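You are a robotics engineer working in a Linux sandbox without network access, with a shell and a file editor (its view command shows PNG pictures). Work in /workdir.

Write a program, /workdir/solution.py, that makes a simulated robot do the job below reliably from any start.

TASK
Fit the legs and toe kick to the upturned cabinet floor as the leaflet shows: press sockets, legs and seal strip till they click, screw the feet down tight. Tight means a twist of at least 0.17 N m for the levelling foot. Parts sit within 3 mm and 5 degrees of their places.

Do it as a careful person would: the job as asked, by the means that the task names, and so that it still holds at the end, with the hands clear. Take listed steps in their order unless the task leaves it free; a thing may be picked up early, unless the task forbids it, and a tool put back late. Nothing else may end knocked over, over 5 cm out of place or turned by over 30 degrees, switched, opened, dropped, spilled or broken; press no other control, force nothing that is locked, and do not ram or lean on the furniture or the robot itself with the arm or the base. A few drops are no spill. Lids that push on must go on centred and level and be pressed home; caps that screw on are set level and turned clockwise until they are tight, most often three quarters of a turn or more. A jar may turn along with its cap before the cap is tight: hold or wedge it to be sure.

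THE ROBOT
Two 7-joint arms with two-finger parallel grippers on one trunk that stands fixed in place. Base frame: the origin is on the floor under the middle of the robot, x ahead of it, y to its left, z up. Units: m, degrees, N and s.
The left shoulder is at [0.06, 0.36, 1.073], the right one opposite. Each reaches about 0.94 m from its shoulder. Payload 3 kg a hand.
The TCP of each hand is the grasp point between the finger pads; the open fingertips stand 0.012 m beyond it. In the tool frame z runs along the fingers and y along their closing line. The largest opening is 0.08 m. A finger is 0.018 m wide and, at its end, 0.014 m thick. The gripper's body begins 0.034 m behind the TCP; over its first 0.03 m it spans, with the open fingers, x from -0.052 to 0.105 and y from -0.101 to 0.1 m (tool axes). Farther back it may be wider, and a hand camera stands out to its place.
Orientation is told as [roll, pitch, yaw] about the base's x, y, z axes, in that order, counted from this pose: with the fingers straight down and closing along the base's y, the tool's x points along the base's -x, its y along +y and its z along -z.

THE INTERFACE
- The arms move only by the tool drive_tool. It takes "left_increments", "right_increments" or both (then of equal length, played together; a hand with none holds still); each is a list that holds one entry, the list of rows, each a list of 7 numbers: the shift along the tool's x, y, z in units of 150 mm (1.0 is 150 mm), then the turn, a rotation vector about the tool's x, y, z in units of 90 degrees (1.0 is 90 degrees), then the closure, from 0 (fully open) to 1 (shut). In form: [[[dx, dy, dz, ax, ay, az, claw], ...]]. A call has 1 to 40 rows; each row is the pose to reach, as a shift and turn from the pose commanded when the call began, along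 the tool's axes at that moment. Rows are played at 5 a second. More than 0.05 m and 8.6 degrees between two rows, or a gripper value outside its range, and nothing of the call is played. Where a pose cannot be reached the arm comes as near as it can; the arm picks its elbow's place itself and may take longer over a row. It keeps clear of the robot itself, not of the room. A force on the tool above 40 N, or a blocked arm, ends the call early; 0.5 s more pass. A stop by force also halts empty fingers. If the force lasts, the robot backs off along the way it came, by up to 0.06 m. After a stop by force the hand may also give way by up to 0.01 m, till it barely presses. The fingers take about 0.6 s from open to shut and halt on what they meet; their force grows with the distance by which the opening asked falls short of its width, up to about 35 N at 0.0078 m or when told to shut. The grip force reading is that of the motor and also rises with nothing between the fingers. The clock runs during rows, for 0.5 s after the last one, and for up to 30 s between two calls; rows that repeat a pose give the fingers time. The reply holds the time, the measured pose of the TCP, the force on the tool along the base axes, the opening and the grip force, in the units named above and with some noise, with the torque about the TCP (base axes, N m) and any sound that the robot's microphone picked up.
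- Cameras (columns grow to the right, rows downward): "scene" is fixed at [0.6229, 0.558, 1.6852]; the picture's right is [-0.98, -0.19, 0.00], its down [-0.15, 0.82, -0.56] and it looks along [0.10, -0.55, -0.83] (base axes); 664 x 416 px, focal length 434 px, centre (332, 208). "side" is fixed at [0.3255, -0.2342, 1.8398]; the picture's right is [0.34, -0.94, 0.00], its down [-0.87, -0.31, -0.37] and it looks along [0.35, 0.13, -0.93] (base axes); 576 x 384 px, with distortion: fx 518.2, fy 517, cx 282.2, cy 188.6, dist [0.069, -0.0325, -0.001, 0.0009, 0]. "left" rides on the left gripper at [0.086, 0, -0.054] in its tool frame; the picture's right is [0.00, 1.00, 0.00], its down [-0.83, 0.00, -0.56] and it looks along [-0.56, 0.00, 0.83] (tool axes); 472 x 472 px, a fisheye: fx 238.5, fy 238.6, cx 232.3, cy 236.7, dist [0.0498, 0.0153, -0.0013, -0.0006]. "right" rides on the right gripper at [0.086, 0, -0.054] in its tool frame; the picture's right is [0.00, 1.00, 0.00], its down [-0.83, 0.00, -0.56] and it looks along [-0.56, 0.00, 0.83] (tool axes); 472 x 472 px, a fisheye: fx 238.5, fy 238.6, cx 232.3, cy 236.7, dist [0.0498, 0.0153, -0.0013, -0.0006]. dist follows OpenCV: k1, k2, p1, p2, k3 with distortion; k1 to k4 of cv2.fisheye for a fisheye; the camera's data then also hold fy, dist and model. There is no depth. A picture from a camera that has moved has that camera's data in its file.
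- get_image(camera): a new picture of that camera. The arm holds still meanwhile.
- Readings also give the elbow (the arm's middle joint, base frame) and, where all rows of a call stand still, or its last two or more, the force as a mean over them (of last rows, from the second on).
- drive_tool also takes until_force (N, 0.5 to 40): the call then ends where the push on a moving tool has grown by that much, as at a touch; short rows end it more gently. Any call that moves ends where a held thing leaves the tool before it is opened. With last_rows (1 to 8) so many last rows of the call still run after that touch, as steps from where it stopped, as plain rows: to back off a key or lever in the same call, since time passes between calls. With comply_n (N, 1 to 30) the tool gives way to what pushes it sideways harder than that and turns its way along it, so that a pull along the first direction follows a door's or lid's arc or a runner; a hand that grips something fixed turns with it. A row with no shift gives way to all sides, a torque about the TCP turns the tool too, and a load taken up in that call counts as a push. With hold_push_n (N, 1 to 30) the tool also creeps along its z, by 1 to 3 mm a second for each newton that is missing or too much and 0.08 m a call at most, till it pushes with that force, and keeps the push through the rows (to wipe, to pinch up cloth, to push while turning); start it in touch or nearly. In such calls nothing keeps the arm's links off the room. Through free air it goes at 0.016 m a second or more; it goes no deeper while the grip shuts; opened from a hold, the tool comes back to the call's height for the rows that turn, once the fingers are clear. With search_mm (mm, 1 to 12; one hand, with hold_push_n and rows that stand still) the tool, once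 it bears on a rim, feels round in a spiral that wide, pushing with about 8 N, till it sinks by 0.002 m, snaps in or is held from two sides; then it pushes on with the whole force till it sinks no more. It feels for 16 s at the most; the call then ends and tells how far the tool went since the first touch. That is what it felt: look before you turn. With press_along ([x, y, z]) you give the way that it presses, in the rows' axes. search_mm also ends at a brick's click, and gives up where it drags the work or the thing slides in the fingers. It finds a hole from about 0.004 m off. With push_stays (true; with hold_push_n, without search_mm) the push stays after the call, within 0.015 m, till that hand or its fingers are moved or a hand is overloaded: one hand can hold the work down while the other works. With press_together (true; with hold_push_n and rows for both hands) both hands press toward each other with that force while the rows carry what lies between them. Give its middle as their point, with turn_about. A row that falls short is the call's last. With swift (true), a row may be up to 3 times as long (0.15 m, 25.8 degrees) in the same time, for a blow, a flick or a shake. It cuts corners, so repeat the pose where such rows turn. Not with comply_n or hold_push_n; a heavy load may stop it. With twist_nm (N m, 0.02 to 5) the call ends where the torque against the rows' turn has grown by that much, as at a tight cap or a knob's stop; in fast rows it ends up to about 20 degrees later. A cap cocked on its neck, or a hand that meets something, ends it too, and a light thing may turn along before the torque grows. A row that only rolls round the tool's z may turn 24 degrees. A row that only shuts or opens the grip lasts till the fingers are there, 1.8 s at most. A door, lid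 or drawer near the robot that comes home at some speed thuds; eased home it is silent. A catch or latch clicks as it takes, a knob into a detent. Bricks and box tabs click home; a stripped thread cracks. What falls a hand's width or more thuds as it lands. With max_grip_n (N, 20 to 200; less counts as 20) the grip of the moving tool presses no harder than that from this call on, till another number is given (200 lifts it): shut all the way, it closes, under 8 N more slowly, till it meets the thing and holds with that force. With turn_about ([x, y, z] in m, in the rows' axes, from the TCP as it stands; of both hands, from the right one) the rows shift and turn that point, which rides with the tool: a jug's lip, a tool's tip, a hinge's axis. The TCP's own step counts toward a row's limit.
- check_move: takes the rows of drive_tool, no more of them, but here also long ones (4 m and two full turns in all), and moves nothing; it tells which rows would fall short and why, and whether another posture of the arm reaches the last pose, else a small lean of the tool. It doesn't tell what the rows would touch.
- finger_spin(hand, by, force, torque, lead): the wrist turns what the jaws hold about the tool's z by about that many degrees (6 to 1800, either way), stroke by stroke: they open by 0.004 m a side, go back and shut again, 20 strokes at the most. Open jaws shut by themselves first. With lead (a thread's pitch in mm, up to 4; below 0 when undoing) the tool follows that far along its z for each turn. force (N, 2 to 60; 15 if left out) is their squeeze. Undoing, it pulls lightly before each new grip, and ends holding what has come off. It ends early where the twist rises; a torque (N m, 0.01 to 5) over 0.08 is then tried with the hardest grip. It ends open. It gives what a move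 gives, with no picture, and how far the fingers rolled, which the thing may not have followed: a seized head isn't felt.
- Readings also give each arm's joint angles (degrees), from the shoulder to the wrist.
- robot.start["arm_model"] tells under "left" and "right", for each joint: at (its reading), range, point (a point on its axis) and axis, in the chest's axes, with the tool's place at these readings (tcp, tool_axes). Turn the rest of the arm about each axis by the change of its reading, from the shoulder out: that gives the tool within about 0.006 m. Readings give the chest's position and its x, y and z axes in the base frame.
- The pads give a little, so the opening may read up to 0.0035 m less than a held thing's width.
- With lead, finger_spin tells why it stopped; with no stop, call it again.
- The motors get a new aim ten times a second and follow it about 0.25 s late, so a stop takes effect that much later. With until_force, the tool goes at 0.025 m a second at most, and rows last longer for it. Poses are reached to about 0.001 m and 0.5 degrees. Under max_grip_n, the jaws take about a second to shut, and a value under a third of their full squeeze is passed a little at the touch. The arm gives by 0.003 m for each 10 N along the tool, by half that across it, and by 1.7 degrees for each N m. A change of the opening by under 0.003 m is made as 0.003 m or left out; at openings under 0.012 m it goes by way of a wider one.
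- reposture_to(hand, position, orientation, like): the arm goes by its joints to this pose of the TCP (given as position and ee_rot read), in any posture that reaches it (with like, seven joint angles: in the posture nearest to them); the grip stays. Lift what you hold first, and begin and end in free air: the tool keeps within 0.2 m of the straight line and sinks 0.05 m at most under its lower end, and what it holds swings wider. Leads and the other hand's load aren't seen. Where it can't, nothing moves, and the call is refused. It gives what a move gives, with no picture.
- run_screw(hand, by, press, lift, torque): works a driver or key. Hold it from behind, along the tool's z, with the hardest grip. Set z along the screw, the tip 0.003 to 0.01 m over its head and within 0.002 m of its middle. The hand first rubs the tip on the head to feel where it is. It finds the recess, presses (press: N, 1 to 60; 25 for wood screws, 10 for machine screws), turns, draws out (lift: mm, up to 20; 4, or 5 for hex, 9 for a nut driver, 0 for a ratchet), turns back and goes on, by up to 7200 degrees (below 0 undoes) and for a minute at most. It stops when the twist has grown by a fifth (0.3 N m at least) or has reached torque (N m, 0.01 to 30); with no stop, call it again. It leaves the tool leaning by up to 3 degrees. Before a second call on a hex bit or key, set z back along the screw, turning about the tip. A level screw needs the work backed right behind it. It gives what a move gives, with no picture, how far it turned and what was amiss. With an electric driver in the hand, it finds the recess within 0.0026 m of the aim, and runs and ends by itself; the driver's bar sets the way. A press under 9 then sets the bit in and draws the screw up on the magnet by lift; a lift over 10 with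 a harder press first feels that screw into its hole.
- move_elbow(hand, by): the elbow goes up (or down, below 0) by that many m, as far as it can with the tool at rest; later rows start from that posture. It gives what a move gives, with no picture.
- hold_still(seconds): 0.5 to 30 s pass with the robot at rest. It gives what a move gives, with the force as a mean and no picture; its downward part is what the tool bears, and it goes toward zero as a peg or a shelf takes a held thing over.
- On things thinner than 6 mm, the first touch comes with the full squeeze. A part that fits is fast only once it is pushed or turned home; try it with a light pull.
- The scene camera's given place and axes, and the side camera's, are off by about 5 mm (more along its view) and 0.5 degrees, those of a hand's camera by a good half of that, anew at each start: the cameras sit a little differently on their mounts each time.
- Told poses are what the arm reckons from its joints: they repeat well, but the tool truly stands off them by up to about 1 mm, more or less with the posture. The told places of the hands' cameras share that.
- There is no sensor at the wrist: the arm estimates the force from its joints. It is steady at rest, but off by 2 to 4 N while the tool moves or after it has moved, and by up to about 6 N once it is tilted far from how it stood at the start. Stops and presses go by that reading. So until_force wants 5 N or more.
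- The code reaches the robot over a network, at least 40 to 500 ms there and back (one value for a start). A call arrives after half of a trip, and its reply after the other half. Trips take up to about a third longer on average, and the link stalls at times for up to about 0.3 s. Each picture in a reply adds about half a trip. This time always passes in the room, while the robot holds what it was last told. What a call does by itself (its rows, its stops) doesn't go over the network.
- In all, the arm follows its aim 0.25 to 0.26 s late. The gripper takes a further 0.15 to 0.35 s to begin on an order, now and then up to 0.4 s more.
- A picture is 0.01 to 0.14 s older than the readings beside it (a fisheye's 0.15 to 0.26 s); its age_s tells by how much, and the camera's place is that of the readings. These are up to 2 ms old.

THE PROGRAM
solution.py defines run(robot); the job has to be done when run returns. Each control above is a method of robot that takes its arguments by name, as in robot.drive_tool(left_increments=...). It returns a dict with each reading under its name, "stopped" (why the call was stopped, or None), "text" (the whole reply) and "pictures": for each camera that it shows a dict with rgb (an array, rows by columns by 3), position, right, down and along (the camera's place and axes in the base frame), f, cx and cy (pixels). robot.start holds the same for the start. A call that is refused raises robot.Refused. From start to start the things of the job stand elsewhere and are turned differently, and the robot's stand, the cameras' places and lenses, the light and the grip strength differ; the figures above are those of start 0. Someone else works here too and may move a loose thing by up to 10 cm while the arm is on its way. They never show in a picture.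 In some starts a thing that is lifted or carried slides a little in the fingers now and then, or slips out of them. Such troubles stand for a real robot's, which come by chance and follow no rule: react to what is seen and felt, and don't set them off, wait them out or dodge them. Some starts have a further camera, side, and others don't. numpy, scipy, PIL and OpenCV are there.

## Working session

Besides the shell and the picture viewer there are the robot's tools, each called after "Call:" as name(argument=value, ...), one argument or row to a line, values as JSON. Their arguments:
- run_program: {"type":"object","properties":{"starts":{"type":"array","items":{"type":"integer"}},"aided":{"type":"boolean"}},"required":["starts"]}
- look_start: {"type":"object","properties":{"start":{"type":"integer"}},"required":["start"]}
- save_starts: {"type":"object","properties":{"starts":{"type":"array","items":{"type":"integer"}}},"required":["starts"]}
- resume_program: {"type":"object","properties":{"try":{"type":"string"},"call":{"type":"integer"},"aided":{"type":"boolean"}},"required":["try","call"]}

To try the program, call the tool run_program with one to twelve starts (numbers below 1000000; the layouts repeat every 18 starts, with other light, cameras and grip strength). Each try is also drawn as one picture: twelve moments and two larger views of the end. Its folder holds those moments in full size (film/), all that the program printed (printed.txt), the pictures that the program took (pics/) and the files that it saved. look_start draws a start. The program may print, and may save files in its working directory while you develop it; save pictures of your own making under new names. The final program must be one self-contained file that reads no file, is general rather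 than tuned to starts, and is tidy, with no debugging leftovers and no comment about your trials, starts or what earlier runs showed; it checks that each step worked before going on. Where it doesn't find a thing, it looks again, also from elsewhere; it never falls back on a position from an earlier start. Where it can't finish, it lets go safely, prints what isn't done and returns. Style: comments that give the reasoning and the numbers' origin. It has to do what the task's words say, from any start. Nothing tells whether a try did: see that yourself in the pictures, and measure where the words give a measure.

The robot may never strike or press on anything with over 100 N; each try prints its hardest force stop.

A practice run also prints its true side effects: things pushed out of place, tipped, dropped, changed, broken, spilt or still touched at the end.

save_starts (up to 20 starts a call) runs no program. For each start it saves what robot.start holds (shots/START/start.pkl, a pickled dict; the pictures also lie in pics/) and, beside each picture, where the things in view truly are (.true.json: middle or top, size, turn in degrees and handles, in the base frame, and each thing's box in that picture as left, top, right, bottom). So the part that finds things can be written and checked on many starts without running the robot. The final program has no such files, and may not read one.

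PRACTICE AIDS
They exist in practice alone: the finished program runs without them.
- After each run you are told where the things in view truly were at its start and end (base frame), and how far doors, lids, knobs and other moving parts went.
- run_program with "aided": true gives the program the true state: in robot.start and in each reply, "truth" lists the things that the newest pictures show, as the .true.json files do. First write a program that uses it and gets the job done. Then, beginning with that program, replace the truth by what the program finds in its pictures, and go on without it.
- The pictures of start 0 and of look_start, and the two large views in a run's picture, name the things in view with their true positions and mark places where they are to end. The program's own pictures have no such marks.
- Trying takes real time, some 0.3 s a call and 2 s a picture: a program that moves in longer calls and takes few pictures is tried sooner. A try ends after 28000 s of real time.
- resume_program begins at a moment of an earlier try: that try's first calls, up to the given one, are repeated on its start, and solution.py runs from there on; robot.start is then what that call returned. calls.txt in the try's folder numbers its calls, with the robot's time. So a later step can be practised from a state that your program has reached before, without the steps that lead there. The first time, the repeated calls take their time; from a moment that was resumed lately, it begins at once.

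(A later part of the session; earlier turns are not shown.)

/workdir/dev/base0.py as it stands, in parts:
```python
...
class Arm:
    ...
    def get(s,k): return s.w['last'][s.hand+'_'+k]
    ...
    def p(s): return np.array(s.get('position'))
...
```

View /workdir/v/a.png

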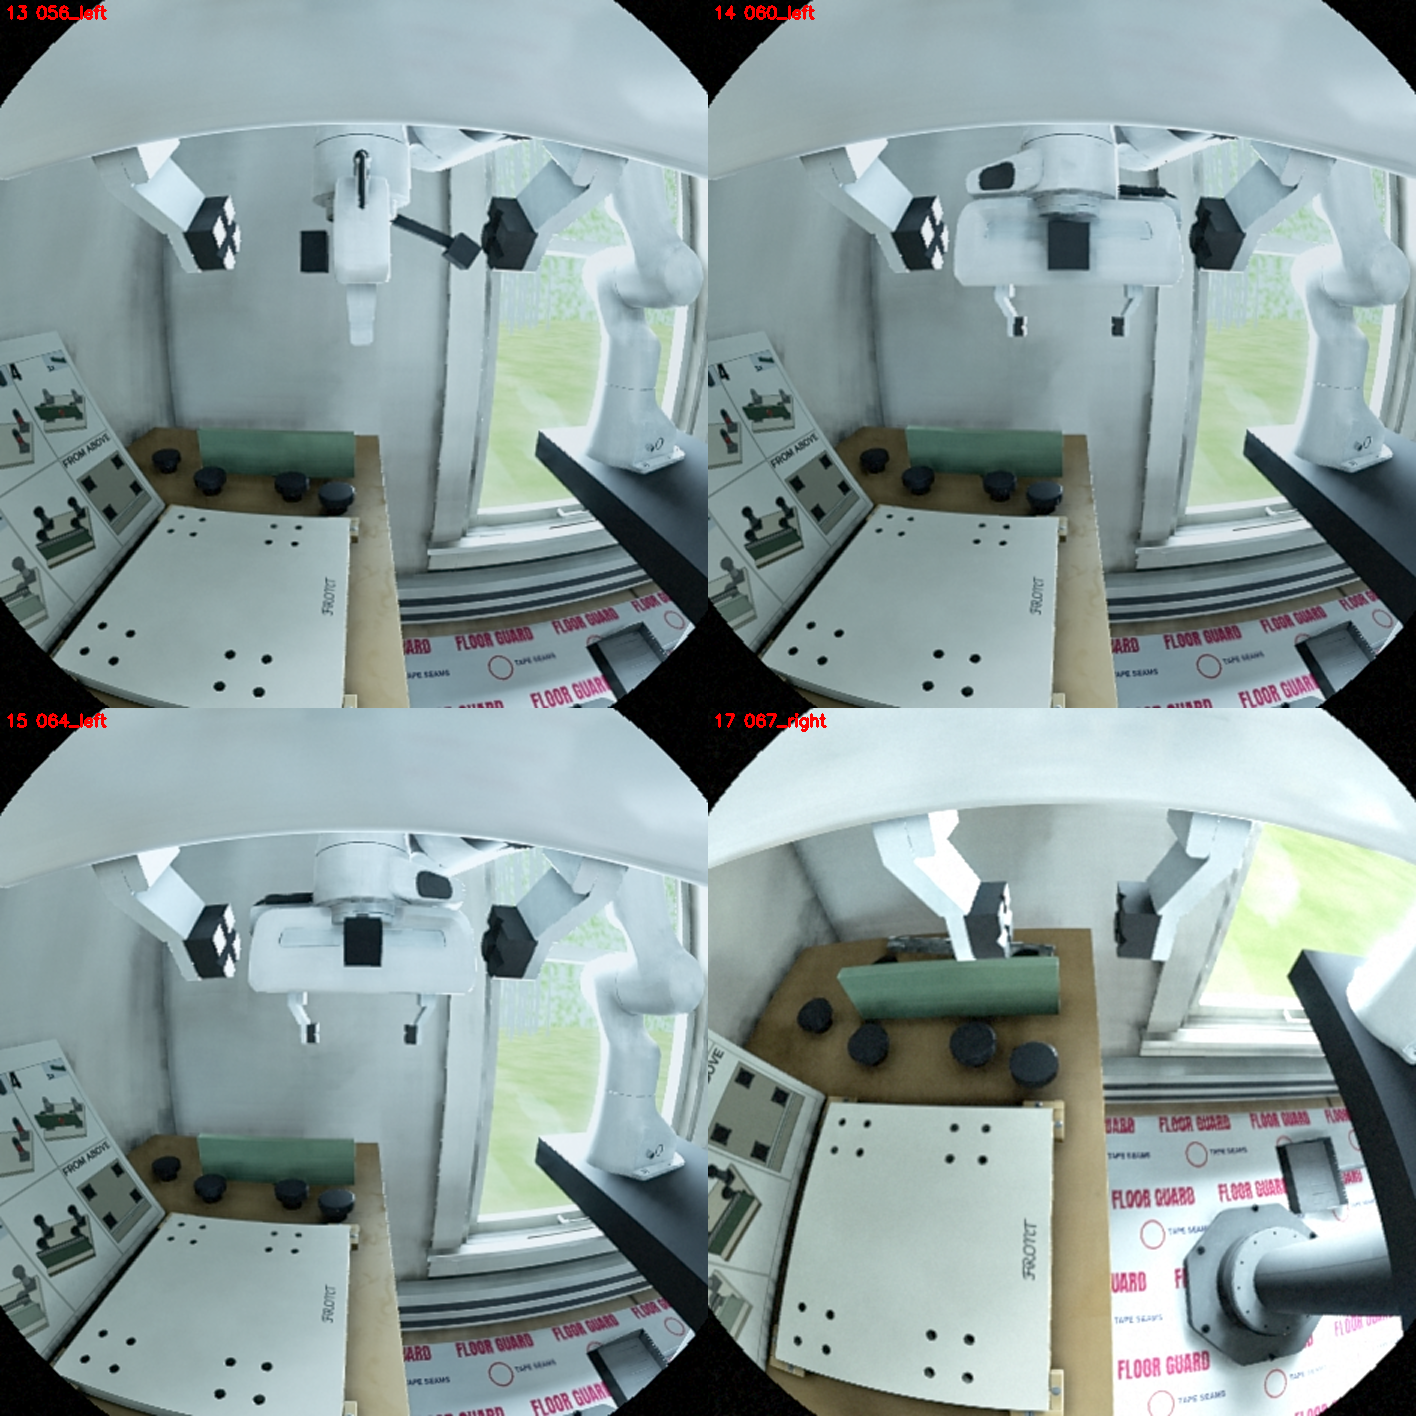

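View /workdir/v/b.png

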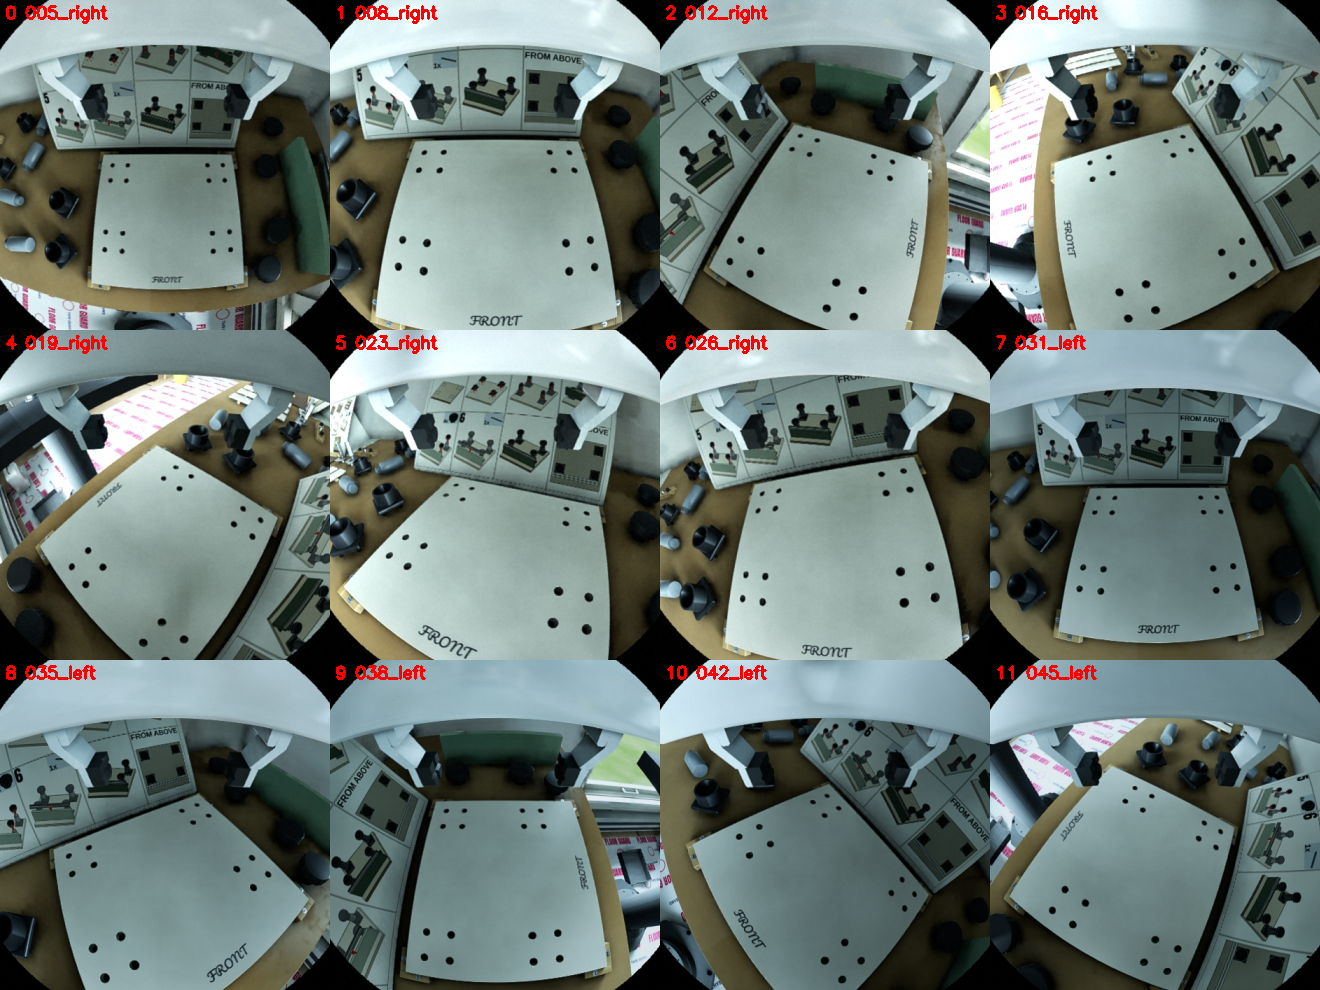

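```bash
cd /workdir; cat > dev/cam0.py <<'E'
import numpy as np, cv2, pickle, json, glob
from scipy.spatial.transform import Rotation as Rot
from scipy.optimize import least_squares
class View:
    def __init__(s,pic,corr=np.zeros(6)):
        s.pic=pic; s.rgb=pic['rgb']
        R=np.array([pic['right'],pic['down'],pic['along']],float).T
        u,_,vt=np.linalg.svd(R); s.R0=u@vt; s.p0=np.array(pic['position'],float)
        s.f=np.array([pic['f'],pic.get('fy',pic['f'])]); s.c=np.array([pic['cx'],pic['cy']]); s.k=np.array(pic.get('dist',[0]*4))
        s.set(corr)
    def set(s,corr):
        s.p=s.p0+s.R0@corr[:3]; s.R=s.R0@Rot.from_rotvec(corr[3:6]).as_matrix()
    def project(s,P):
        q=(np.asarray(P)-s.p)@s.R
        r=np.hypot(q[...,0],q[...,1])+1e-12; t=np.arctan2(r,q[...,2]); t2=t*t
        td=t*(1+t2*(s.k[0]+t2*(s.k[1]+t2*(s.k[2]+t2*s.k[3]))))
        return q[...,:2]*(td/r)[...,None]*s.f+s.c
    def rays(s,uv):
        m=(np.asarray(uv,float)-s.c)/s.f; td=np.linalg.norm(m,axis=-1)+1e-12; t=td.copy()
        for _ in range(8):
            t2=t*t; t=td/(1+t2*(s.k[0]+t2*(s.k[1]+t2*(s.k[2]+t2*s.k[3]))))
        d=np.concatenate([m*(np.sin(t)/td)[...,None],np.cos(t)[...,None]],-1)
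        return d@s.R.T
    def onz(s,uv,z):
        d=s.rays(uv); return s.p+d*((z-s.p[2])/d[...,2])[...,None]
    def top(s,x0,x1,y0,y1,z,res):
        X,Y=np.meshgrid(np.arange(x0,x1,res),np.arange(y0,y1,res),indexing='ij')
        uv=s.project(np.stack([X,Y,np.full_like(X,z)],-1)).astype(np.float32)
        return cv2.remap(s.rgb,uv[...,0],uv[...,1],cv2.INTER_CUBIC)
def loadpng(f):
    pic=json.load(open(f[:-4]+'.json')); pic['rgb']=cv2.imread(f)[...,::-1].copy(); return pic
def holes(v,z=0.738):
    res=0.0005; x0,y0=0.55,-0.25
    g=v.top(x0,0.85,y0,0.08,z,res).astype(np.float32).mean(2)
    bg=cv2.morphologyEx(cv2.GaussianBlur(g,(0,0),1.5),cv2.MORPH_CLOSE,cv2.getStructuringElement(cv2.MORPH_ELLIPSE,(33,33)))
    d=1-g/(bg+1)
    n,lab,st,ce=cv2.connectedComponentsWithStats((d>0.4).astype(np.uint8))
    out=[]
    for i in range(1,n):
        if 130<st[i,4]<330 and 12<=st[i,2]<=22 and 12<=st[i,3]<=22:
            m=cv2.dilate((lab==i).astype(np.uint8),np.ones((5,5)))>0
            w=np.clip((d-0.2)/0.4,0,1)*m
            I,J=np.nonzero(w); ww=w[I,J]
            out.append([x0+res*(I@ww)/ww.sum(),y0+res*(J@ww)/ww.sum(),z,2*res*np.sqrt(ww.sum()/np.pi)])
    return np.array(out)
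E
cat > dev/cal.py <<'E'
from cam0 import *
import sys
np.set_printoptions(precision=2,suppress=True,linewidth=150)
G=np.array([[0.688+gx+a,-0.085+gy+b,0.738] for gx in(-0.042,0.093) for gy in(-0.102,0.102) for a in(-.014,.014) for b in(-.014,.014)])
for h in 'rl':
    V=[View(pickle.load(open(f,'rb'))[0]) for f in sorted(glob.glob(f'../runs/004_start0/cal_{h}*.pkl'))]
    obs=[]
    for k,v in enumerate(V):
        H=holes(v)
        if k==0: print((H*1000).round(1).tolist())
        for q in H:
            d=np.linalg.norm(G-q[:3],axis=1)
            if d.min()<0.012: obs.append((k,d.argmin(),v.project(q[:3])))
    def res(x):
        P=G+np.c_[x[6:38].reshape(16,2),np.full(16,x[38])]
        for v in V: v.set(x[:6])
        return np.concatenate([V[k].project(P[i])-uv for k,i,uv in obs])
    r=least_squares(res,np.zeros(39),x_scale=0.001,loss='soft_l1',f_scale=0.5)
    x=r.x; print(h,len(obs),'corr mm',x[:3]*1000,'deg',np.degrees(x[3:6]),'z',x[38]*1000,'rms',r.fun.std())
    P=G[:,:2]+x[6:38].reshape(16,2)
    print(((P-[0.688,-0.085])*1000).reshape(4,8))
    e=r.fun.reshape(-1,2); K=np.array([o[0] for o in obs])
    for k in range(len(V)): print(k,(K==k).sum(),e[K==k].mean(0),e[K==k].std(0))
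    np.save(f'corr0_{h}.npy',x[:6])
E
cd dev; python3 cal.py
```

```text
[[629.0, 24.6, 738.0, 9.3], [629.4, -196.3, 738.0, 9.3], [629.3, -164.5, 738.0, 9.4], [629.0, -7.5, 738.0, 9.1], [660.6, -7.1, 738.0, 9.1], [660.7, 24.6, 738.0, 9.2], [661.3, -196.3, 738.0, 9.5], [661.0, -164.3, 738.0, 9.4], [758.9, -196.4, 738.0, 9.6], [758.9, -164.6, 738.0, 9.6], [758.6, -7.0, 738.0, 9.5], [758.7, 25.1, 738.0, 9.7], [791.0, -196.6, 738.0, 9.5], [790.9, -164.6, 738.0, 9.7], [790.7, -6.8, 738.0, 9.4], [790.6, 25.0, 738.0, 9.4], [796.9, 55.2, 738.0, 6.5]]
r 99 corr mm [-1.63 -0.97  0.32] deg [ 0.06  0.21 -0.17] z 0.10069978542712531 rms 0.24250013179438157
[[ -59.02 -112.19  -59.25  -80.48  -27.27 -112.04  -27.47  -80.32]
 [ -60.26   76.35  -60.44  108.11  -28.48   76.63  -28.68  108.38]
 [  70.23 -111.65   69.96  -79.89  102.03 -111.49  102.    -79.69]
 [  69.55   77.46   68.93  109.09  101.25   77.71  100.94  109.41]]
0 15 [-0.03  0.12] [0.09 0.07]
1 16 [-0.02 -0.38] [0.19 0.11]
2 12 [ 0.18 -0.06] [0.17 0.3 ]
3 14 [-0.06 -0.07] [0.1  0.09]
4 11 [0.01 0.25] [0.33 0.43]
5 16 [-0.13  0.02] [0.12 0.12]
6 15 [0.12 0.19] [0.17 0.07]
[[628.1, 21.8, 738.0, 9.4], [628.6, -194.2, 738.0, 9.5], [628.5, -163.1, 738.0, 9.5], [628.1, -9.3, 738.0, 9.5], [659.2, 21.9, 738.0, 9.4], [659.8, -194.1, 738.0, 9.7], [659.6, -163.1, 738.0, 9.5], [659.3, -9.2, 738.0, 9.5], [755.1, -194.1, 738.0, 9.6], [755.0, -162.9, 738.0, 9.6], [754.9, -8.9, 738.0, 9.6], [754.6, 22.2, 738.0, 9.5], [786.3, -194.1, 738.0, 9.7], [786.3, -163.1, 738.0, 9.7], [786.1, 22.3, 738.0, 9.6], [786.2, -9.0, 738.0, 9.5]]
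l 47 corr mm [-0.34  2.78 -6.51] deg [-0.11  0.15  0.02] z -0.0928080069167024 rms 0.40473019039896785
[[ -59.94 -112.14  -59.99  -80.24  -27.85 -112.03  -27.87  -80.15]
 [ -60.31   78.81  -60.79  110.7   -28.12   78.98  -28.62  110.92]
 [  70.7  -111.89   72.6   -90.39  102.85 -111.83  102.67  -79.65]
 [  77.63  109.41   69.43  130.09  130.87   73.07  102.16  111.73]]
0 7 [0.12 0.19] [0.14 0.06]
1 10 [-0.24 -0.71] [0.31 0.27]
2 7 [0.51 0.24] [0.25 0.29]
3 7 [ 0.01 -0.31] [0.13 0.08]
4 10 [-0.11  0.17] [0.14 0.19]
5 6 [-0.08  0.56] [0.15 0.23]
```

```bash
cd /workdir/dev; cat > cal.py <<'E'
from cam0 import *
import sys
np.set_printoptions(precision=2,suppress=True,linewidth=150)
G=np.array([[0.688+gx+a,-0.085+gy+b,0.738] for gx in(-0.044,0.086) for gy in(-0.095,0.095) for a in(-.016,.016) for b in(-.016,.016)])
C=np.array([0.688,-0.085,0.738])
for h in 'rl':
    V=[View(pickle.load(open(f,'rb'))[0]) for f in sorted(glob.glob(f'../runs/004_start0/cal_{h}*.pkl'))]
    obs=[]
    for k,v in enumerate(V):
        H=holes(v)
        for q in H:
            d=np.linalg.norm(G-q[:3],axis=1)
            if d.min()<0.012: obs.append((k,d.argmin(),v.project(q[:3])))
    K=np.array([o[0] for o in obs]); I=np.array([o[1] for o in obs]); UV=np.array([o[2] for o in obs])
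    for mode in range(3):
      def res(x):
        P=(G-C)*[1+x[10],1+x[11],1]@Rot.from_rotvec([0,0,x[9]]).as_matrix().T+C+x[6:9]
        out=np.zeros_like(UV)
        for k,v in enumerate(V):
            v.set(x[:6]); f0=v.f.copy();c0=v.c.copy(); v.f=f0*(1+x[12]); v.c=c0+x[13:15]*100
            out[K==k]=v.project(P[I[K==k]])-UV[K==k]; v.f=f0; v.c=c0
        return np.r_[out.ravel(),x[10:12]*(1e5 if mode!=1 else 0),x[12:15]*(1e5 if mode!=2 else 0)]
      r=least_squares(res,np.zeros(15),x_scale=0.001,loss='soft_l1',f_scale=0.5)
      x=r.x; print(h,len(obs),'corr mm',x[:3]*1000,'deg',np.degrees(x[3:6]),'panel',x[6:9]*1000,np.degrees(x[9]).round(2),x[10:]*100,'rms',r.fun.std().round(3))
      if mode==0: np.save(f'corr0_{h}.npy',x[:6])
    # per view free pose
    for k,v in enumerate(V):
        def res(x):
            v.set(x); return (v.project(G[I[K==k]])-UV[K==k]).ravel()
        r=least_squares(res,np.zeros(6),x_scale=0.001)
        print('  ',k,(K==k).sum(),r.x[:3]*1000,np.degrees(r.x[3:]),r.fun.std().round(3))
E
python3 cal.py
```

```text
r 111 corr mm [-1.61 -0.2  -0.94] deg [ 0.15  0.2  -0.14] panel [-0.15 -1.69  0.24] 0.33 [ 0. -0.  0. -0. -0.] rms 0.269
r 111 corr mm [-1.57 -0.59  0.14] deg [ 0.13  0.2  -0.17] panel [-0.08 -1.7   0.25] 0.35 [-0.44 -0.59  0.   -0.   -0.  ] rms 0.259
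r 111 corr mm [-2.09 -1.25 -0.12] deg [ 0.78 -0.46 -0.  ] panel [-0.14 -1.67  0.08] 0.1 [ 0.   -0.   -0.18 -2.91 -3.4 ] rms 0.25
   0 16 [ 1.2   1.79 -0.74] [ 0.44 -0.09  0.07] 0.063
   1 16 [ 0.74  0.05 -0.1 ] [ 0.36 -0.08  0.07] 0.063
   2 16 [ 0.84 -1.63 -2.35] [ 0.1  -0.24 -0.05] 0.1
   3 16 [-1.46  0.84  0.14] [0.14 0.14 0.19] 0.114
   4 15 [-2.59  0.39  0.74] [0.11 0.06 0.24] 0.099
   5 16 [ 0.21  0.32 -0.26] [ 0.22 -0.03  0.1 ] 0.09
   6 16 [ 0.6   0.2  -0.38] [ 0.26 -0.05  0.14] 0.079
l 96 corr mm [-0.12  3.14 -5.57] deg [-0.02  0.15 -0.07] panel [ 0.01 -0.46  0.16] 0.26 [-0. -0.  0. -0. -0.] rms 0.436
l 96 corr mm [-0.1   2.95 -4.81] deg [-0.01  0.15 -0.08] panel [ 0.08 -0.46  0.18] 0.27 [-0.35 -0.36  0.   -0.   -0.  ] rms 0.435
l 96 corr mm [-1.17  3.34 -6.56] deg [ 0.11 -0.68  0.01] panel [-0.05 -0.4   0.43] 0.1 [ 0.   -0.    0.31 -4.22 -0.5 ] rms 0.426
   0 16 [ 1.63  3.76 -5.26] [ 0.13 -0.13  0.05] 0.06
   1 16 [ 1.04  1.92 -5.04] [ 0.07 -0.17 -0.02] 0.061
   2 16 [ 1.69  3.17 -6.18] [-0.04 -0.22 -0.02] 0.102
   3 16 [ 0.78  4.26 -5.23] [ 0.25 -0.04  0.08] 0.087
   4 16 [ 0.19  3.63 -5.02] [ 0.03 -0.05  0.11] 0.114
   5 16 [ 1.54  3.84 -5.38] [ 0.11 -0.21  0.01] 0.095
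```

```bash
cd /workdir/dev; cat >> cam0.py <<'E'
def plane(v,O,U,W,ur,wr,res,grid=0.01,gamma=0.6):
    """picture of the plane O+u*U+w*W with a labelled grid; u to the right, w upward"""
    u=np.arange(ur[0],ur[1],res); w=np.arange(wr[1],wr[0],-res)
    P=np.array(O)+u[None,:,None]*np.array(U)+w[:,None,None]*np.array(W)
    uv=v.project(P).astype(np.float32)
    im=cv2.remap(v.rgb,uv[...,0],uv[...,1],cv2.INTER_CUBIC)[...,::-1]
    im=(255*(im/255.)**gamma).astype(np.uint8).copy(); ov=im.copy()
    for a in np.arange(np.ceil(ur[0]/grid),ur[1]/grid)*grid:
        x=int(round((a-ur[0])/res)); cv2.line(ov,(x,0),(x,im.shape[0]),(0,255,255),1); cv2.putText(im,f'{a*1000:.0f}',(x-8,12),0,0.35,(0,0,255),1); cv2.putText(ov,f'{a*1000:.0f}',(x-8,12),0,0.35,(0,0,255),1)
    for a in np.arange(np.ceil(wr[0]/grid),wr[1]/grid)*grid:
        y=int(round((wr[1]-a)/res)); cv2.line(ov,(0,y),(im.shape[1],y),(0,255,255),1); cv2.putText(im,f'{a*1000:.0f}',(0,y+4),0,0.35,(0,0,255),1); cv2.putText(ov,f'{a*1000:.0f}',(0,y+4),0,0.35,(0,0,255),1)
    return cv2.addWeighted(im,0.75,ov,0.25,0)
E
python3 - <<'E'
from cam0 import *
c=np.load('corr0_l.npy')
o=[]
for k in (0,1):
    pic,r=pickle.load(open(f'../runs/004_start0/hand{k}.pkl','rb'))
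    v=View(pic,c)
    o.append(plane(v,r['right_position'],[-1,0,0],[0,0,1],(-0.12,0.12),(-0.03,0.19),0.00035,gamma=1.3))
cv2.imwrite('../v/a.png',np.hstack(o))
E
```

```text
Traceback (most recent call last):
  File "<stdin>", line 7, in <module>
KeyError: 'right_position'
```

View /workdir/v/a.png

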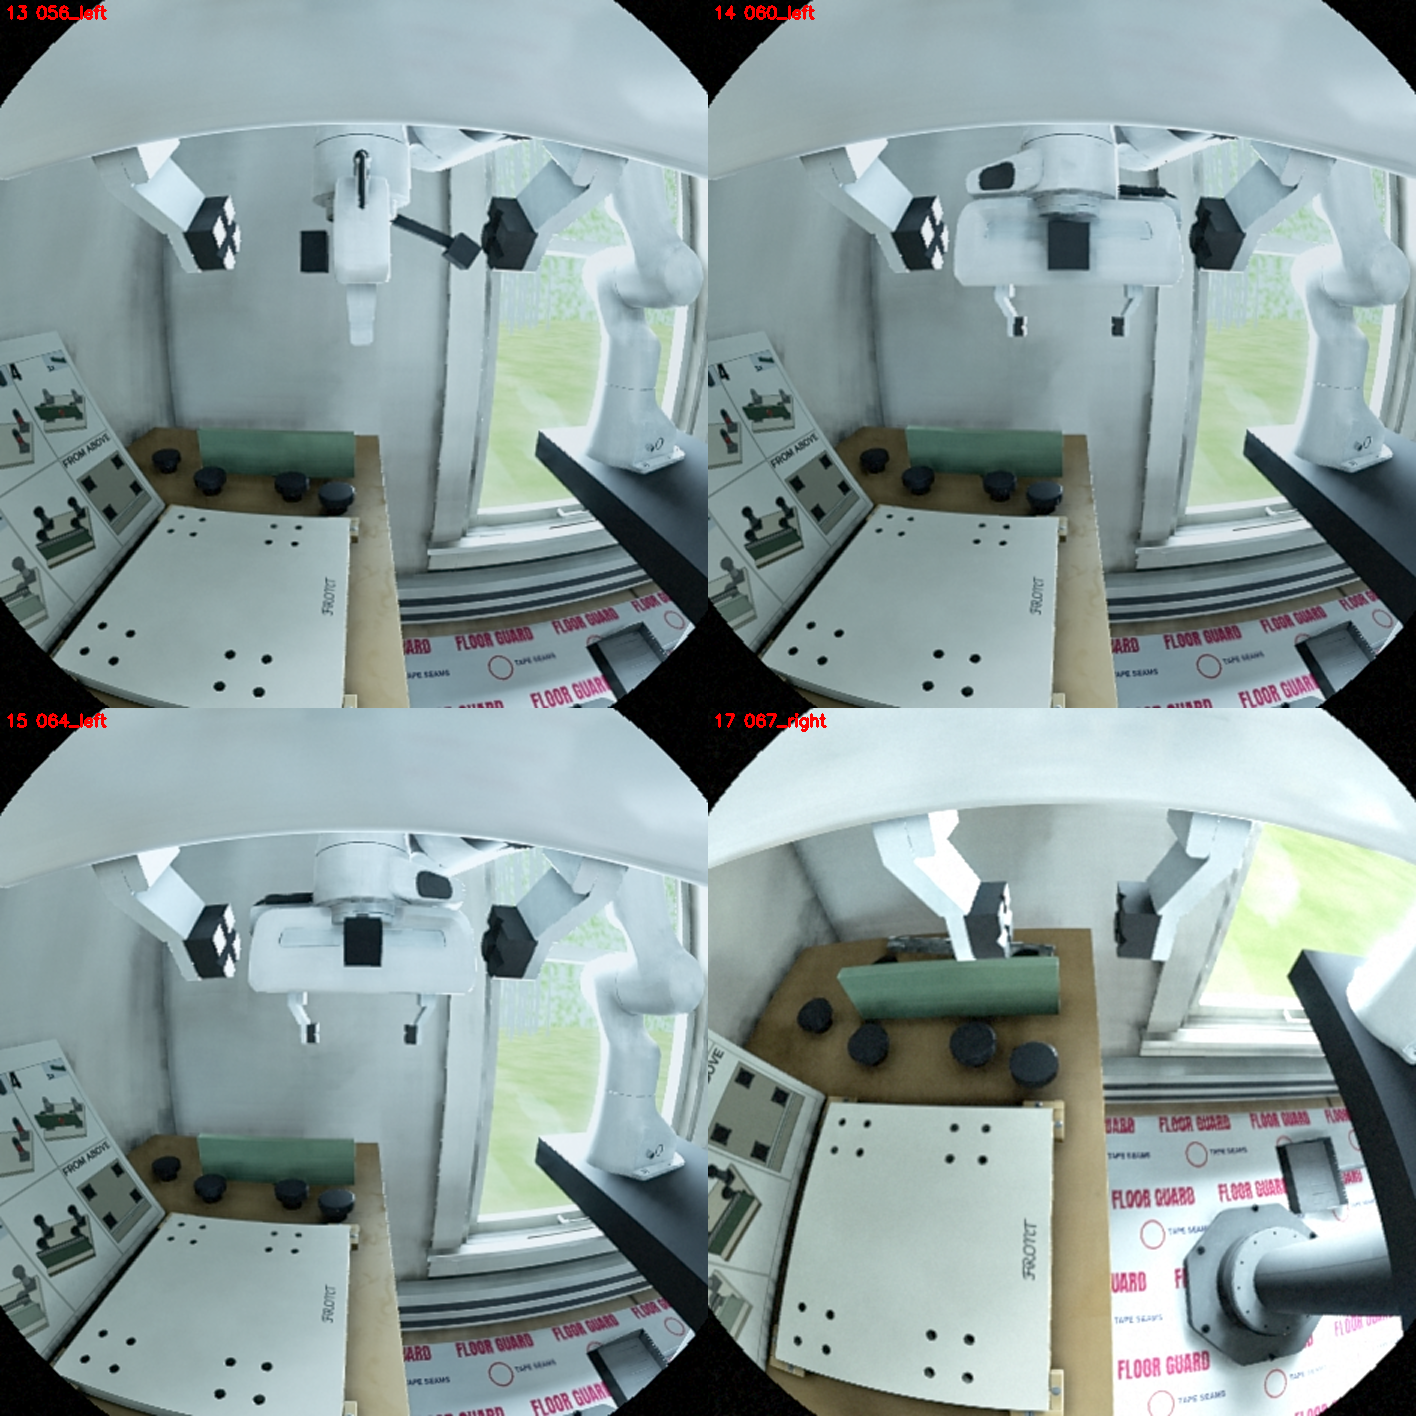

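```bash
cd /workdir/dev; python3 - <<'E'
from cam0 import *
c=np.load('corr0_l.npy')
o=[]
for k in (0,1):
    pic,r=pickle.load(open(f'../runs/004_start0/hand{k}.pkl','rb'))
    if k==0: print(r)
    v=View(pic,c)
    o.append(plane(v,[0.55,-0.15,1.0],[-1,0,0],[0,0,1],(-0.12,0.12),(-0.03,0.19),0.00035,gamma=1.3))
cv2.imwrite('../v/a.png',np.hstack(o))
E
```

```text
{'stopped': None, 'text': 'taken', 'taken': ''}
```

View /workdir/v/a.png

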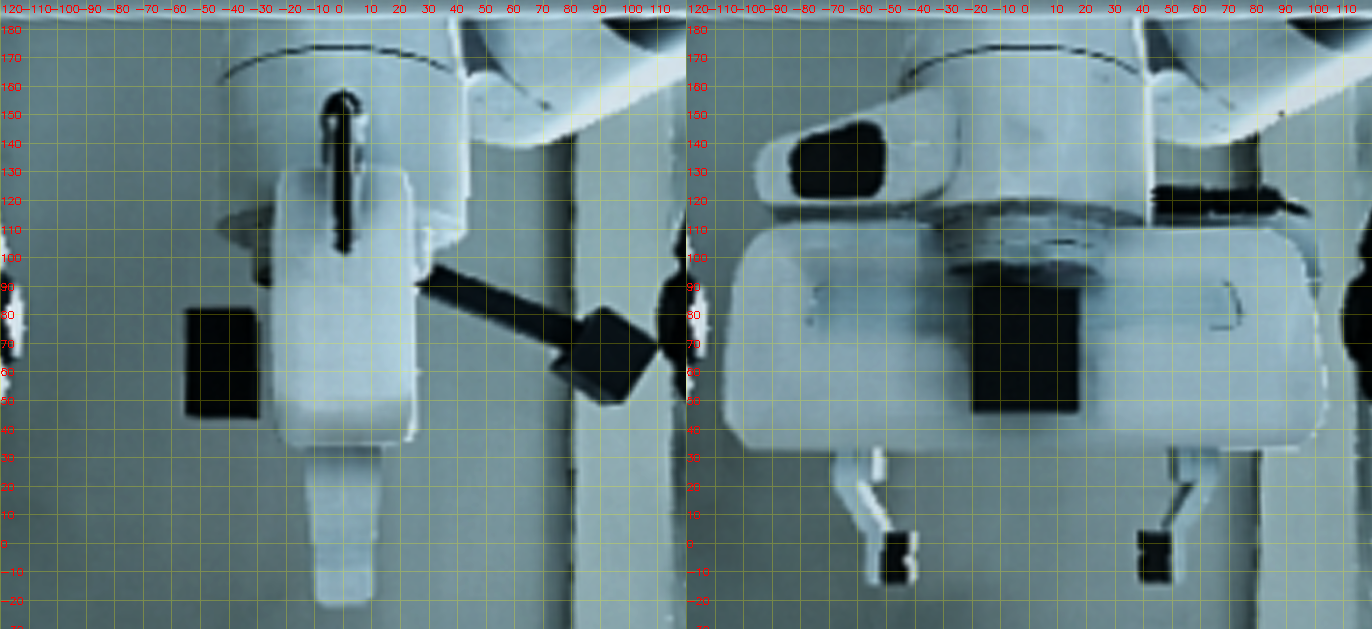

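```bash
cd /workdir/dev; cat > geo.py <<'E'
from cam0 import *
np.set_printoptions(precision=2,suppress=True,linewidth=150)
G=np.array([[0.688+gx+a,-0.085+gy+b,0.738] for gx in(-0.044,0.086) for gy in(-0.095,0.095) for a in(-.016,.016) for b in(-.016,.016)])
fs=sorted(f for f in glob.glob('../runs/003_start2/pics/*.png') if '/000' not in f)
V=[View(loadpng(f)) for f in fs]
for idx in (range(0,13),range(13,19)):
    obs=[]
    for k in idx:
        for q in holes(V[k]):
            d=np.linalg.norm(G-q[:3],axis=1)
            if d.min()<0.012: obs.append((k,d.argmin(),V[k].project(q[:3])))
    def res(x):
        for k in idx: V[k].set(x)
        return np.r_[np.concatenate([V[k].project(G[i])-uv for k,i,uv in obs]),x[3:]*100]
    r=least_squares(res,np.zeros(6),x_scale=0.001,loss='soft_l1',f_scale=0.5); res(r.x)
    print(len(obs),r.x[:3]*1000,np.degrees(r.x[3:]),r.fun.std())
E
python3 - <<'E'
from geo import *
a=plane(V[14],[0.575,0.106,0.72],[0,-1,0],[0,0,1],(-0.045,0.045),(-0.02,0.055),0.00015,0.005,0.45)
b=plane(V[13],[0.575,0.106,0.76],[0,-1,0],[1,0,0],(-0.045,0.045),(-0.0375,0.0375),0.00015,0.005,0.45)
c=plane(V[15],[0.606,0.26,0.736],[0,-1,0],[0.8,0,0.6],(-0.045,0.045),(-0.0375,0.0375),0.00015,0.005,0.8)
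d=plane(V[6],[0.611,-0.287,0.72],[0,-1,0],[0,0,1],(-0.045,0.045),(-0.02,0.055),0.00015,0.005,0.45)
cv2.imwrite('../v/a.png',np.vstack([np.hstack([a[:500],b[:500]]),np.hstack([c[:500],d[:500]])]))
yaw=np.radians(-3); ax=np.array([np.cos(yaw),np.sin(yaw),0]); ay=np.array([-ax[1],ax[0],0])
C=np.array([0.835,-0.404,0.72])
a=plane(V[7],C-0.095*ax+[0,0,0.055],-ay,ax,(-0.045,0.045),(-0.045,0.03),0.00015,0.005,0.45)
b=plane(V[8],C-0.134*ax,-ay,[0,0,1],(-0.045,0.045),(0.015,0.09),0.00015,0.005,0.45)
yaw=np.radians(3); bx=np.array([np.cos(yaw),np.sin(yaw),0]); by=np.array([-bx[1],bx[0],0])
c=plane(V[10],np.array([0.714,-0.489,0.72])-0.134*bx,-by,[0,0,1],(-0.03,0.03),(-0.01,0.04),0.0001,0.005,0.8)
d=plane(V[11],C-0.017*ay,-ax,[0,0,1],(0.05,0.14),(0.01,0.085),0.00015,0.005,0.45)
cv2.imwrite('../v/b.png',np.vstack([np.hstack([a[:500,:600],b[:500,:600]]),np.hstack([c[:500,:600],d[:500,:600]])]))
E
```

```text
76 [ 0.79  1.06 -1.51] [-0.01 -0.01 -0.17] 0.7464065102278956
31 [2.37 1.39 3.91] [-0.44 -0.05 -0.54] 0.6836483234901817
```

View /workdir/v/a.png

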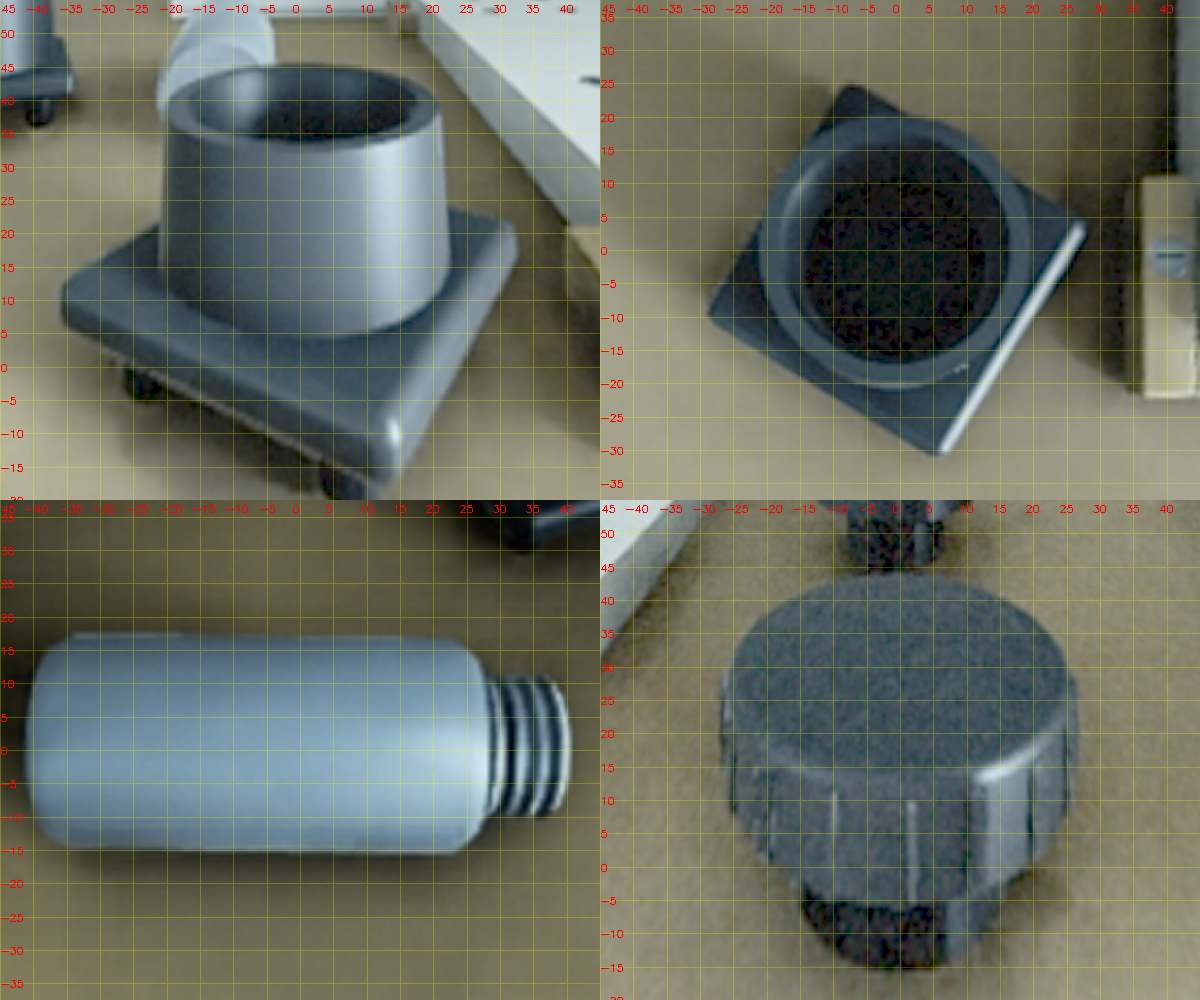

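View /workdir/v/b.png

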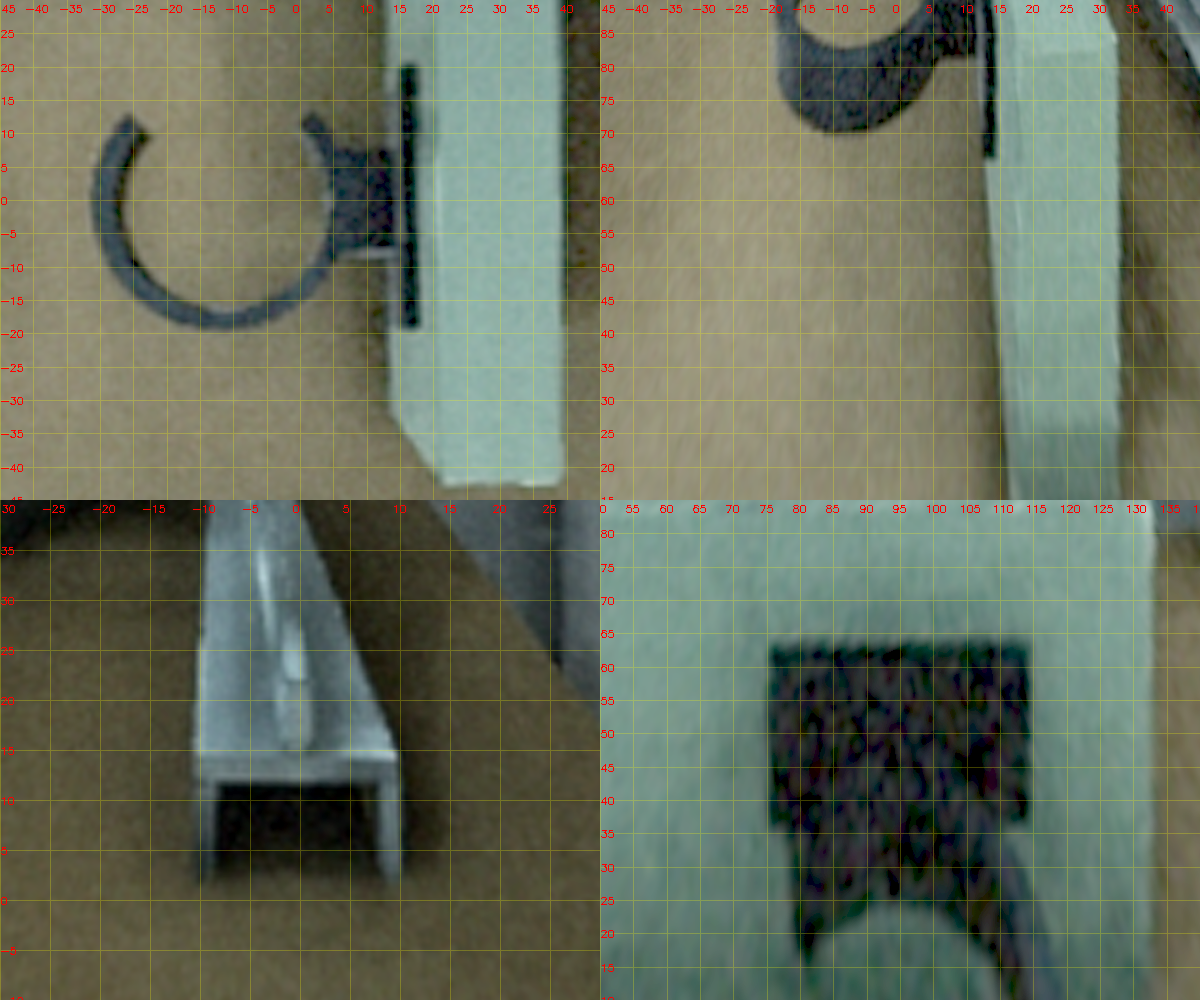

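```bash
mkdir -p /workdir/dev/src; cd /workdir/dev; cat > base1.py <<'E'
import numpy as np, cv2, pickle
from scipy.spatial.transform import Rotation as Rot
DOWN = np.diag([-1.0, 1.0, -1.0]); UP=np.array([0,0,1.0])
def turn(axis, deg): return Rot.from_rotvec(np.asarray(axis,float)*np.radians(deg)).as_matrix()
def tool(yaw, pitch=0.0, roll=0.0): return Rot.from_euler('xyz',[roll,pitch,yaw],degrees=True).as_matrix()@DOWN
def wrap(a,period=360.0): return (a+period/2)%period-period/2
def swing_twist(R):
    axis=np.cross(-UP,R[:,2]); s=np.linalg.norm(axis)
    swing=axis/max(s,1e-9)*np.arctan2(s,-R[2,2])
    M=Rot.from_rotvec(-swing).as_matrix()@R@DOWN
    return swing,np.degrees(np.arctan2(M[1,0],M[0,0]))
CAM=np.array([0.086,0,-0.054])
class Arm:
    def __init__(s, robot, hand, world):
        s.robot, s.hand, s.w = robot, hand, world
        s.side=1 if hand=='left' else -1
        s.shoulder=np.array([0.06,0.36*s.side,1.073])
        s.claw = min(1,max(0,1-s.get('opening')/0.08))
    def get(s,k): return s.w['last'][s.hand+'_'+k]
    @property
    def p(s): return np.array(s.get('position'))
    @property
    def R(s): return tool(*s.get('ee_rot')[::-1])
    def az(s,p): return np.degrees(np.arctan2(p[1]-s.shoulder[1],p[0]-s.shoulder[0]))
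    def unwrap(s,p,yaw):
        mid=s.az(p)-45*s.side
        return mid+wrap(yaw-mid)
    def path(s,pts,step=0.04,astep=7.5):
        p,R=s.p,s.R; out=[]
        for q,Q in pts:
            q=np.array(q,float)
            (s0,y0),(s1,y1)=swing_twist(R),swing_twist(Q)
            y0,y1=s.unwrap(p,y0),s.unwrap(q,y1)
            ang=np.hypot(np.degrees(np.linalg.norm(s1-s0)),y1-y0)*1.1
            n=max(1,int(np.ceil(max(np.linalg.norm(q-p)/step,ang/astep))))
            for t in np.arange(1,n+1)/n:
                out.append((p+(q-p)*t,Rot.from_rotvec(s0+(s1-s0)*t).as_matrix()@tool(y0+(y1-y0)*t)))
            p,R=q,Q
        return out
    def rows(s,poses):
        p0,R0=s.p,s.R
        return [[float(x) for x in (*(R0.T@(p-p0)/0.15),*(Rot.from_matrix(R0.T@R).as_rotvec()/(np.pi/2)),s.claw)] for p,R in poses]
    def play(s, rows, **kw):
        r=s.robot.drive_tool(**{s.hand+'_increments':[rows]},**kw)
        s.w['last']=r
        return r
    def go(s,pts,step=0.04,astep=7.5,rest=1,**kw):
        poses=s.path(pts,step,astep); poses+=[poses[-1]]*rest
        while poses:
            rows=s.rows(poses[:40])
            n=next((i for i,r in enumerate(rows) if np.linalg.norm(r[3:6])>1.85),len(rows))
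            r=s.play(rows[:n],**kw); poses=poses[n:]
            if r['stopped']: break
        return r
    def move(s,p,R=None,**kw): return s.go([(p,s.R if R is None else R)],**kw)
    def grip(s,opening,n=1,**kw):
        s.claw=float(1-opening/0.08)
        return s.play([[0,0,0,0,0,0,s.claw]]*n,**kw)
    def look(s,name=None):
        r=s.robot.get_image(camera=s.hand)
        pic=r['pictures'][s.hand]
        if name: pickle.dump((pic,s.p,s.R,s.get('opening'),r.get('truth')),open(name+'.pkl','wb'))
        s.truth=r.get('truth')
        return pic
    def show(s,tag=''):
        r=s.w['last']
        print(tag,s.hand,r['time_s'],s.p,s.get('ee_rot'),'F',s.get('force'),'T',s.get('wrist_torque'),'o',s.get('opening'),s.get('finger_force'),'STOP '+r['stopped'] if r['stopped'] else '',{k:v for k,v in r.items() if not k.startswith(('left','right','chest','time','text','stopped','pictures','truth'))} or '')
    def reach(s,p,R):
        b=p-0.207*R[:,2]-s.shoulder; h=b@R[:,2]
        return np.hypot(np.linalg.norm(b-h*R[:,2])-0.088,h)
E
cat > e4.py <<'E'
def view(A,target,d,R,name=None):
    al=R@np.array([-0.30,0,0.954])
    A.move(np.array(target)-al*d-R@CAM,R)
    A.look(name)
def run(robot):
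    w={'last':robot.start}
    L=Arm(robot,'left',w); Rr=Arm(robot,'right',w)
    L.move([0.45,0.35,1.05],tool(0))
    Rr.move([0.6,-0.15,1.03],tool(0)); Rr.look('find')
    T={}
    def note(A):
        for t in A.truth: T[t['name'],tuple(t['centre'])]=t
    note(Rr)
    P=[t for t in T.values() if t['name']=='cabinet floor panel']
    C=np.array(P[0]['centre'] if P else [0.688,-0.085,0.729])+[0.01,0,0.009]
    for k,(d,r,p,y) in enumerate([(0.22,0,0,-70),(0.2,0,-25,0),(0.22,0,5,30),(0.22,0,0,110)]):
        view(Rr,C,d,tool(y,p,r),f'cal_r{k}')
    for k,x in enumerate([-0.03,0.12]):
        Rr.move(C+[x,-0.29,0.25],tool(0,10 if k==0 else 0)); Rr.look(f'sur_r{k}'); note(Rr)
    def pre(A,names,n):
        for j,t in enumerate([t for t in T.values() if t['name'] in names][:n]):
            c=np.array(t['centre']); y=A.az(c)
            if 'kick' in t['name'] or 'strip' in t['name']: y=wrap(t['yaw'],180)
            p=c+[0,0,0.07 if 'kick' not in t['name'] else 0.1]
            if A.hand=='right': p[2]=max(p[2],0.83)
            pitch=0
            while A.reach(p,tool(y,pitch))>0.705: pitch-=5
            A.go([([*A.p[:2],0.9],A.R),([*p[:2],0.9],tool(y,pitch)),(p,tool(y,pitch))])
            A.look(f'pre_{t["name"].split()[-1]}{j}')
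    pre(Rr,['levelling foot'],2); pre(Rr,['toe kick board'],1); pre(Rr,['floor seal strip'],1)
    Rr.go([([*Rr.p[:2],0.95],Rr.R),([0.45,-0.4,1.05],tool(0))])
    for k,(d,r,p,y) in enumerate([(0.22,0,-10,-120),(0.2,0,-30,-35),(0.24,0,-5,-35),(0.22,-15,0,50)]):
        view(L,C,d,tool(y,p,r),f'cal_l{k}')
    for k,x in enumerate([-0.03,0.12]):
        L.move(C+[x,0.32,0.25],tool(0,10 if k==0 else 0)); L.look(f'sur_l{k}'); note(L)
    pre(L,['leg socket'],3); pre(L,['cabinet leg'],3)
    pickle.dump(list(T.values()),open('truth.pkl','wb'))
    L.move([*L.p[:2],0.95])
    for i in range(4):
        L.play([[0,0,0,0,0,0,0]]); L.show('zero')
    for i in range(6):
        L.play([[0,0.001/0.15,0,0,0,0,0]]); L.show('y+1')
    for i in range(6):
        L.play([[0,0,0.005/0.15,0,0,0,0]]); L.show('z+5')
E
cat base1.py e4.py > ../solution.py
```

```text
(no output)
```

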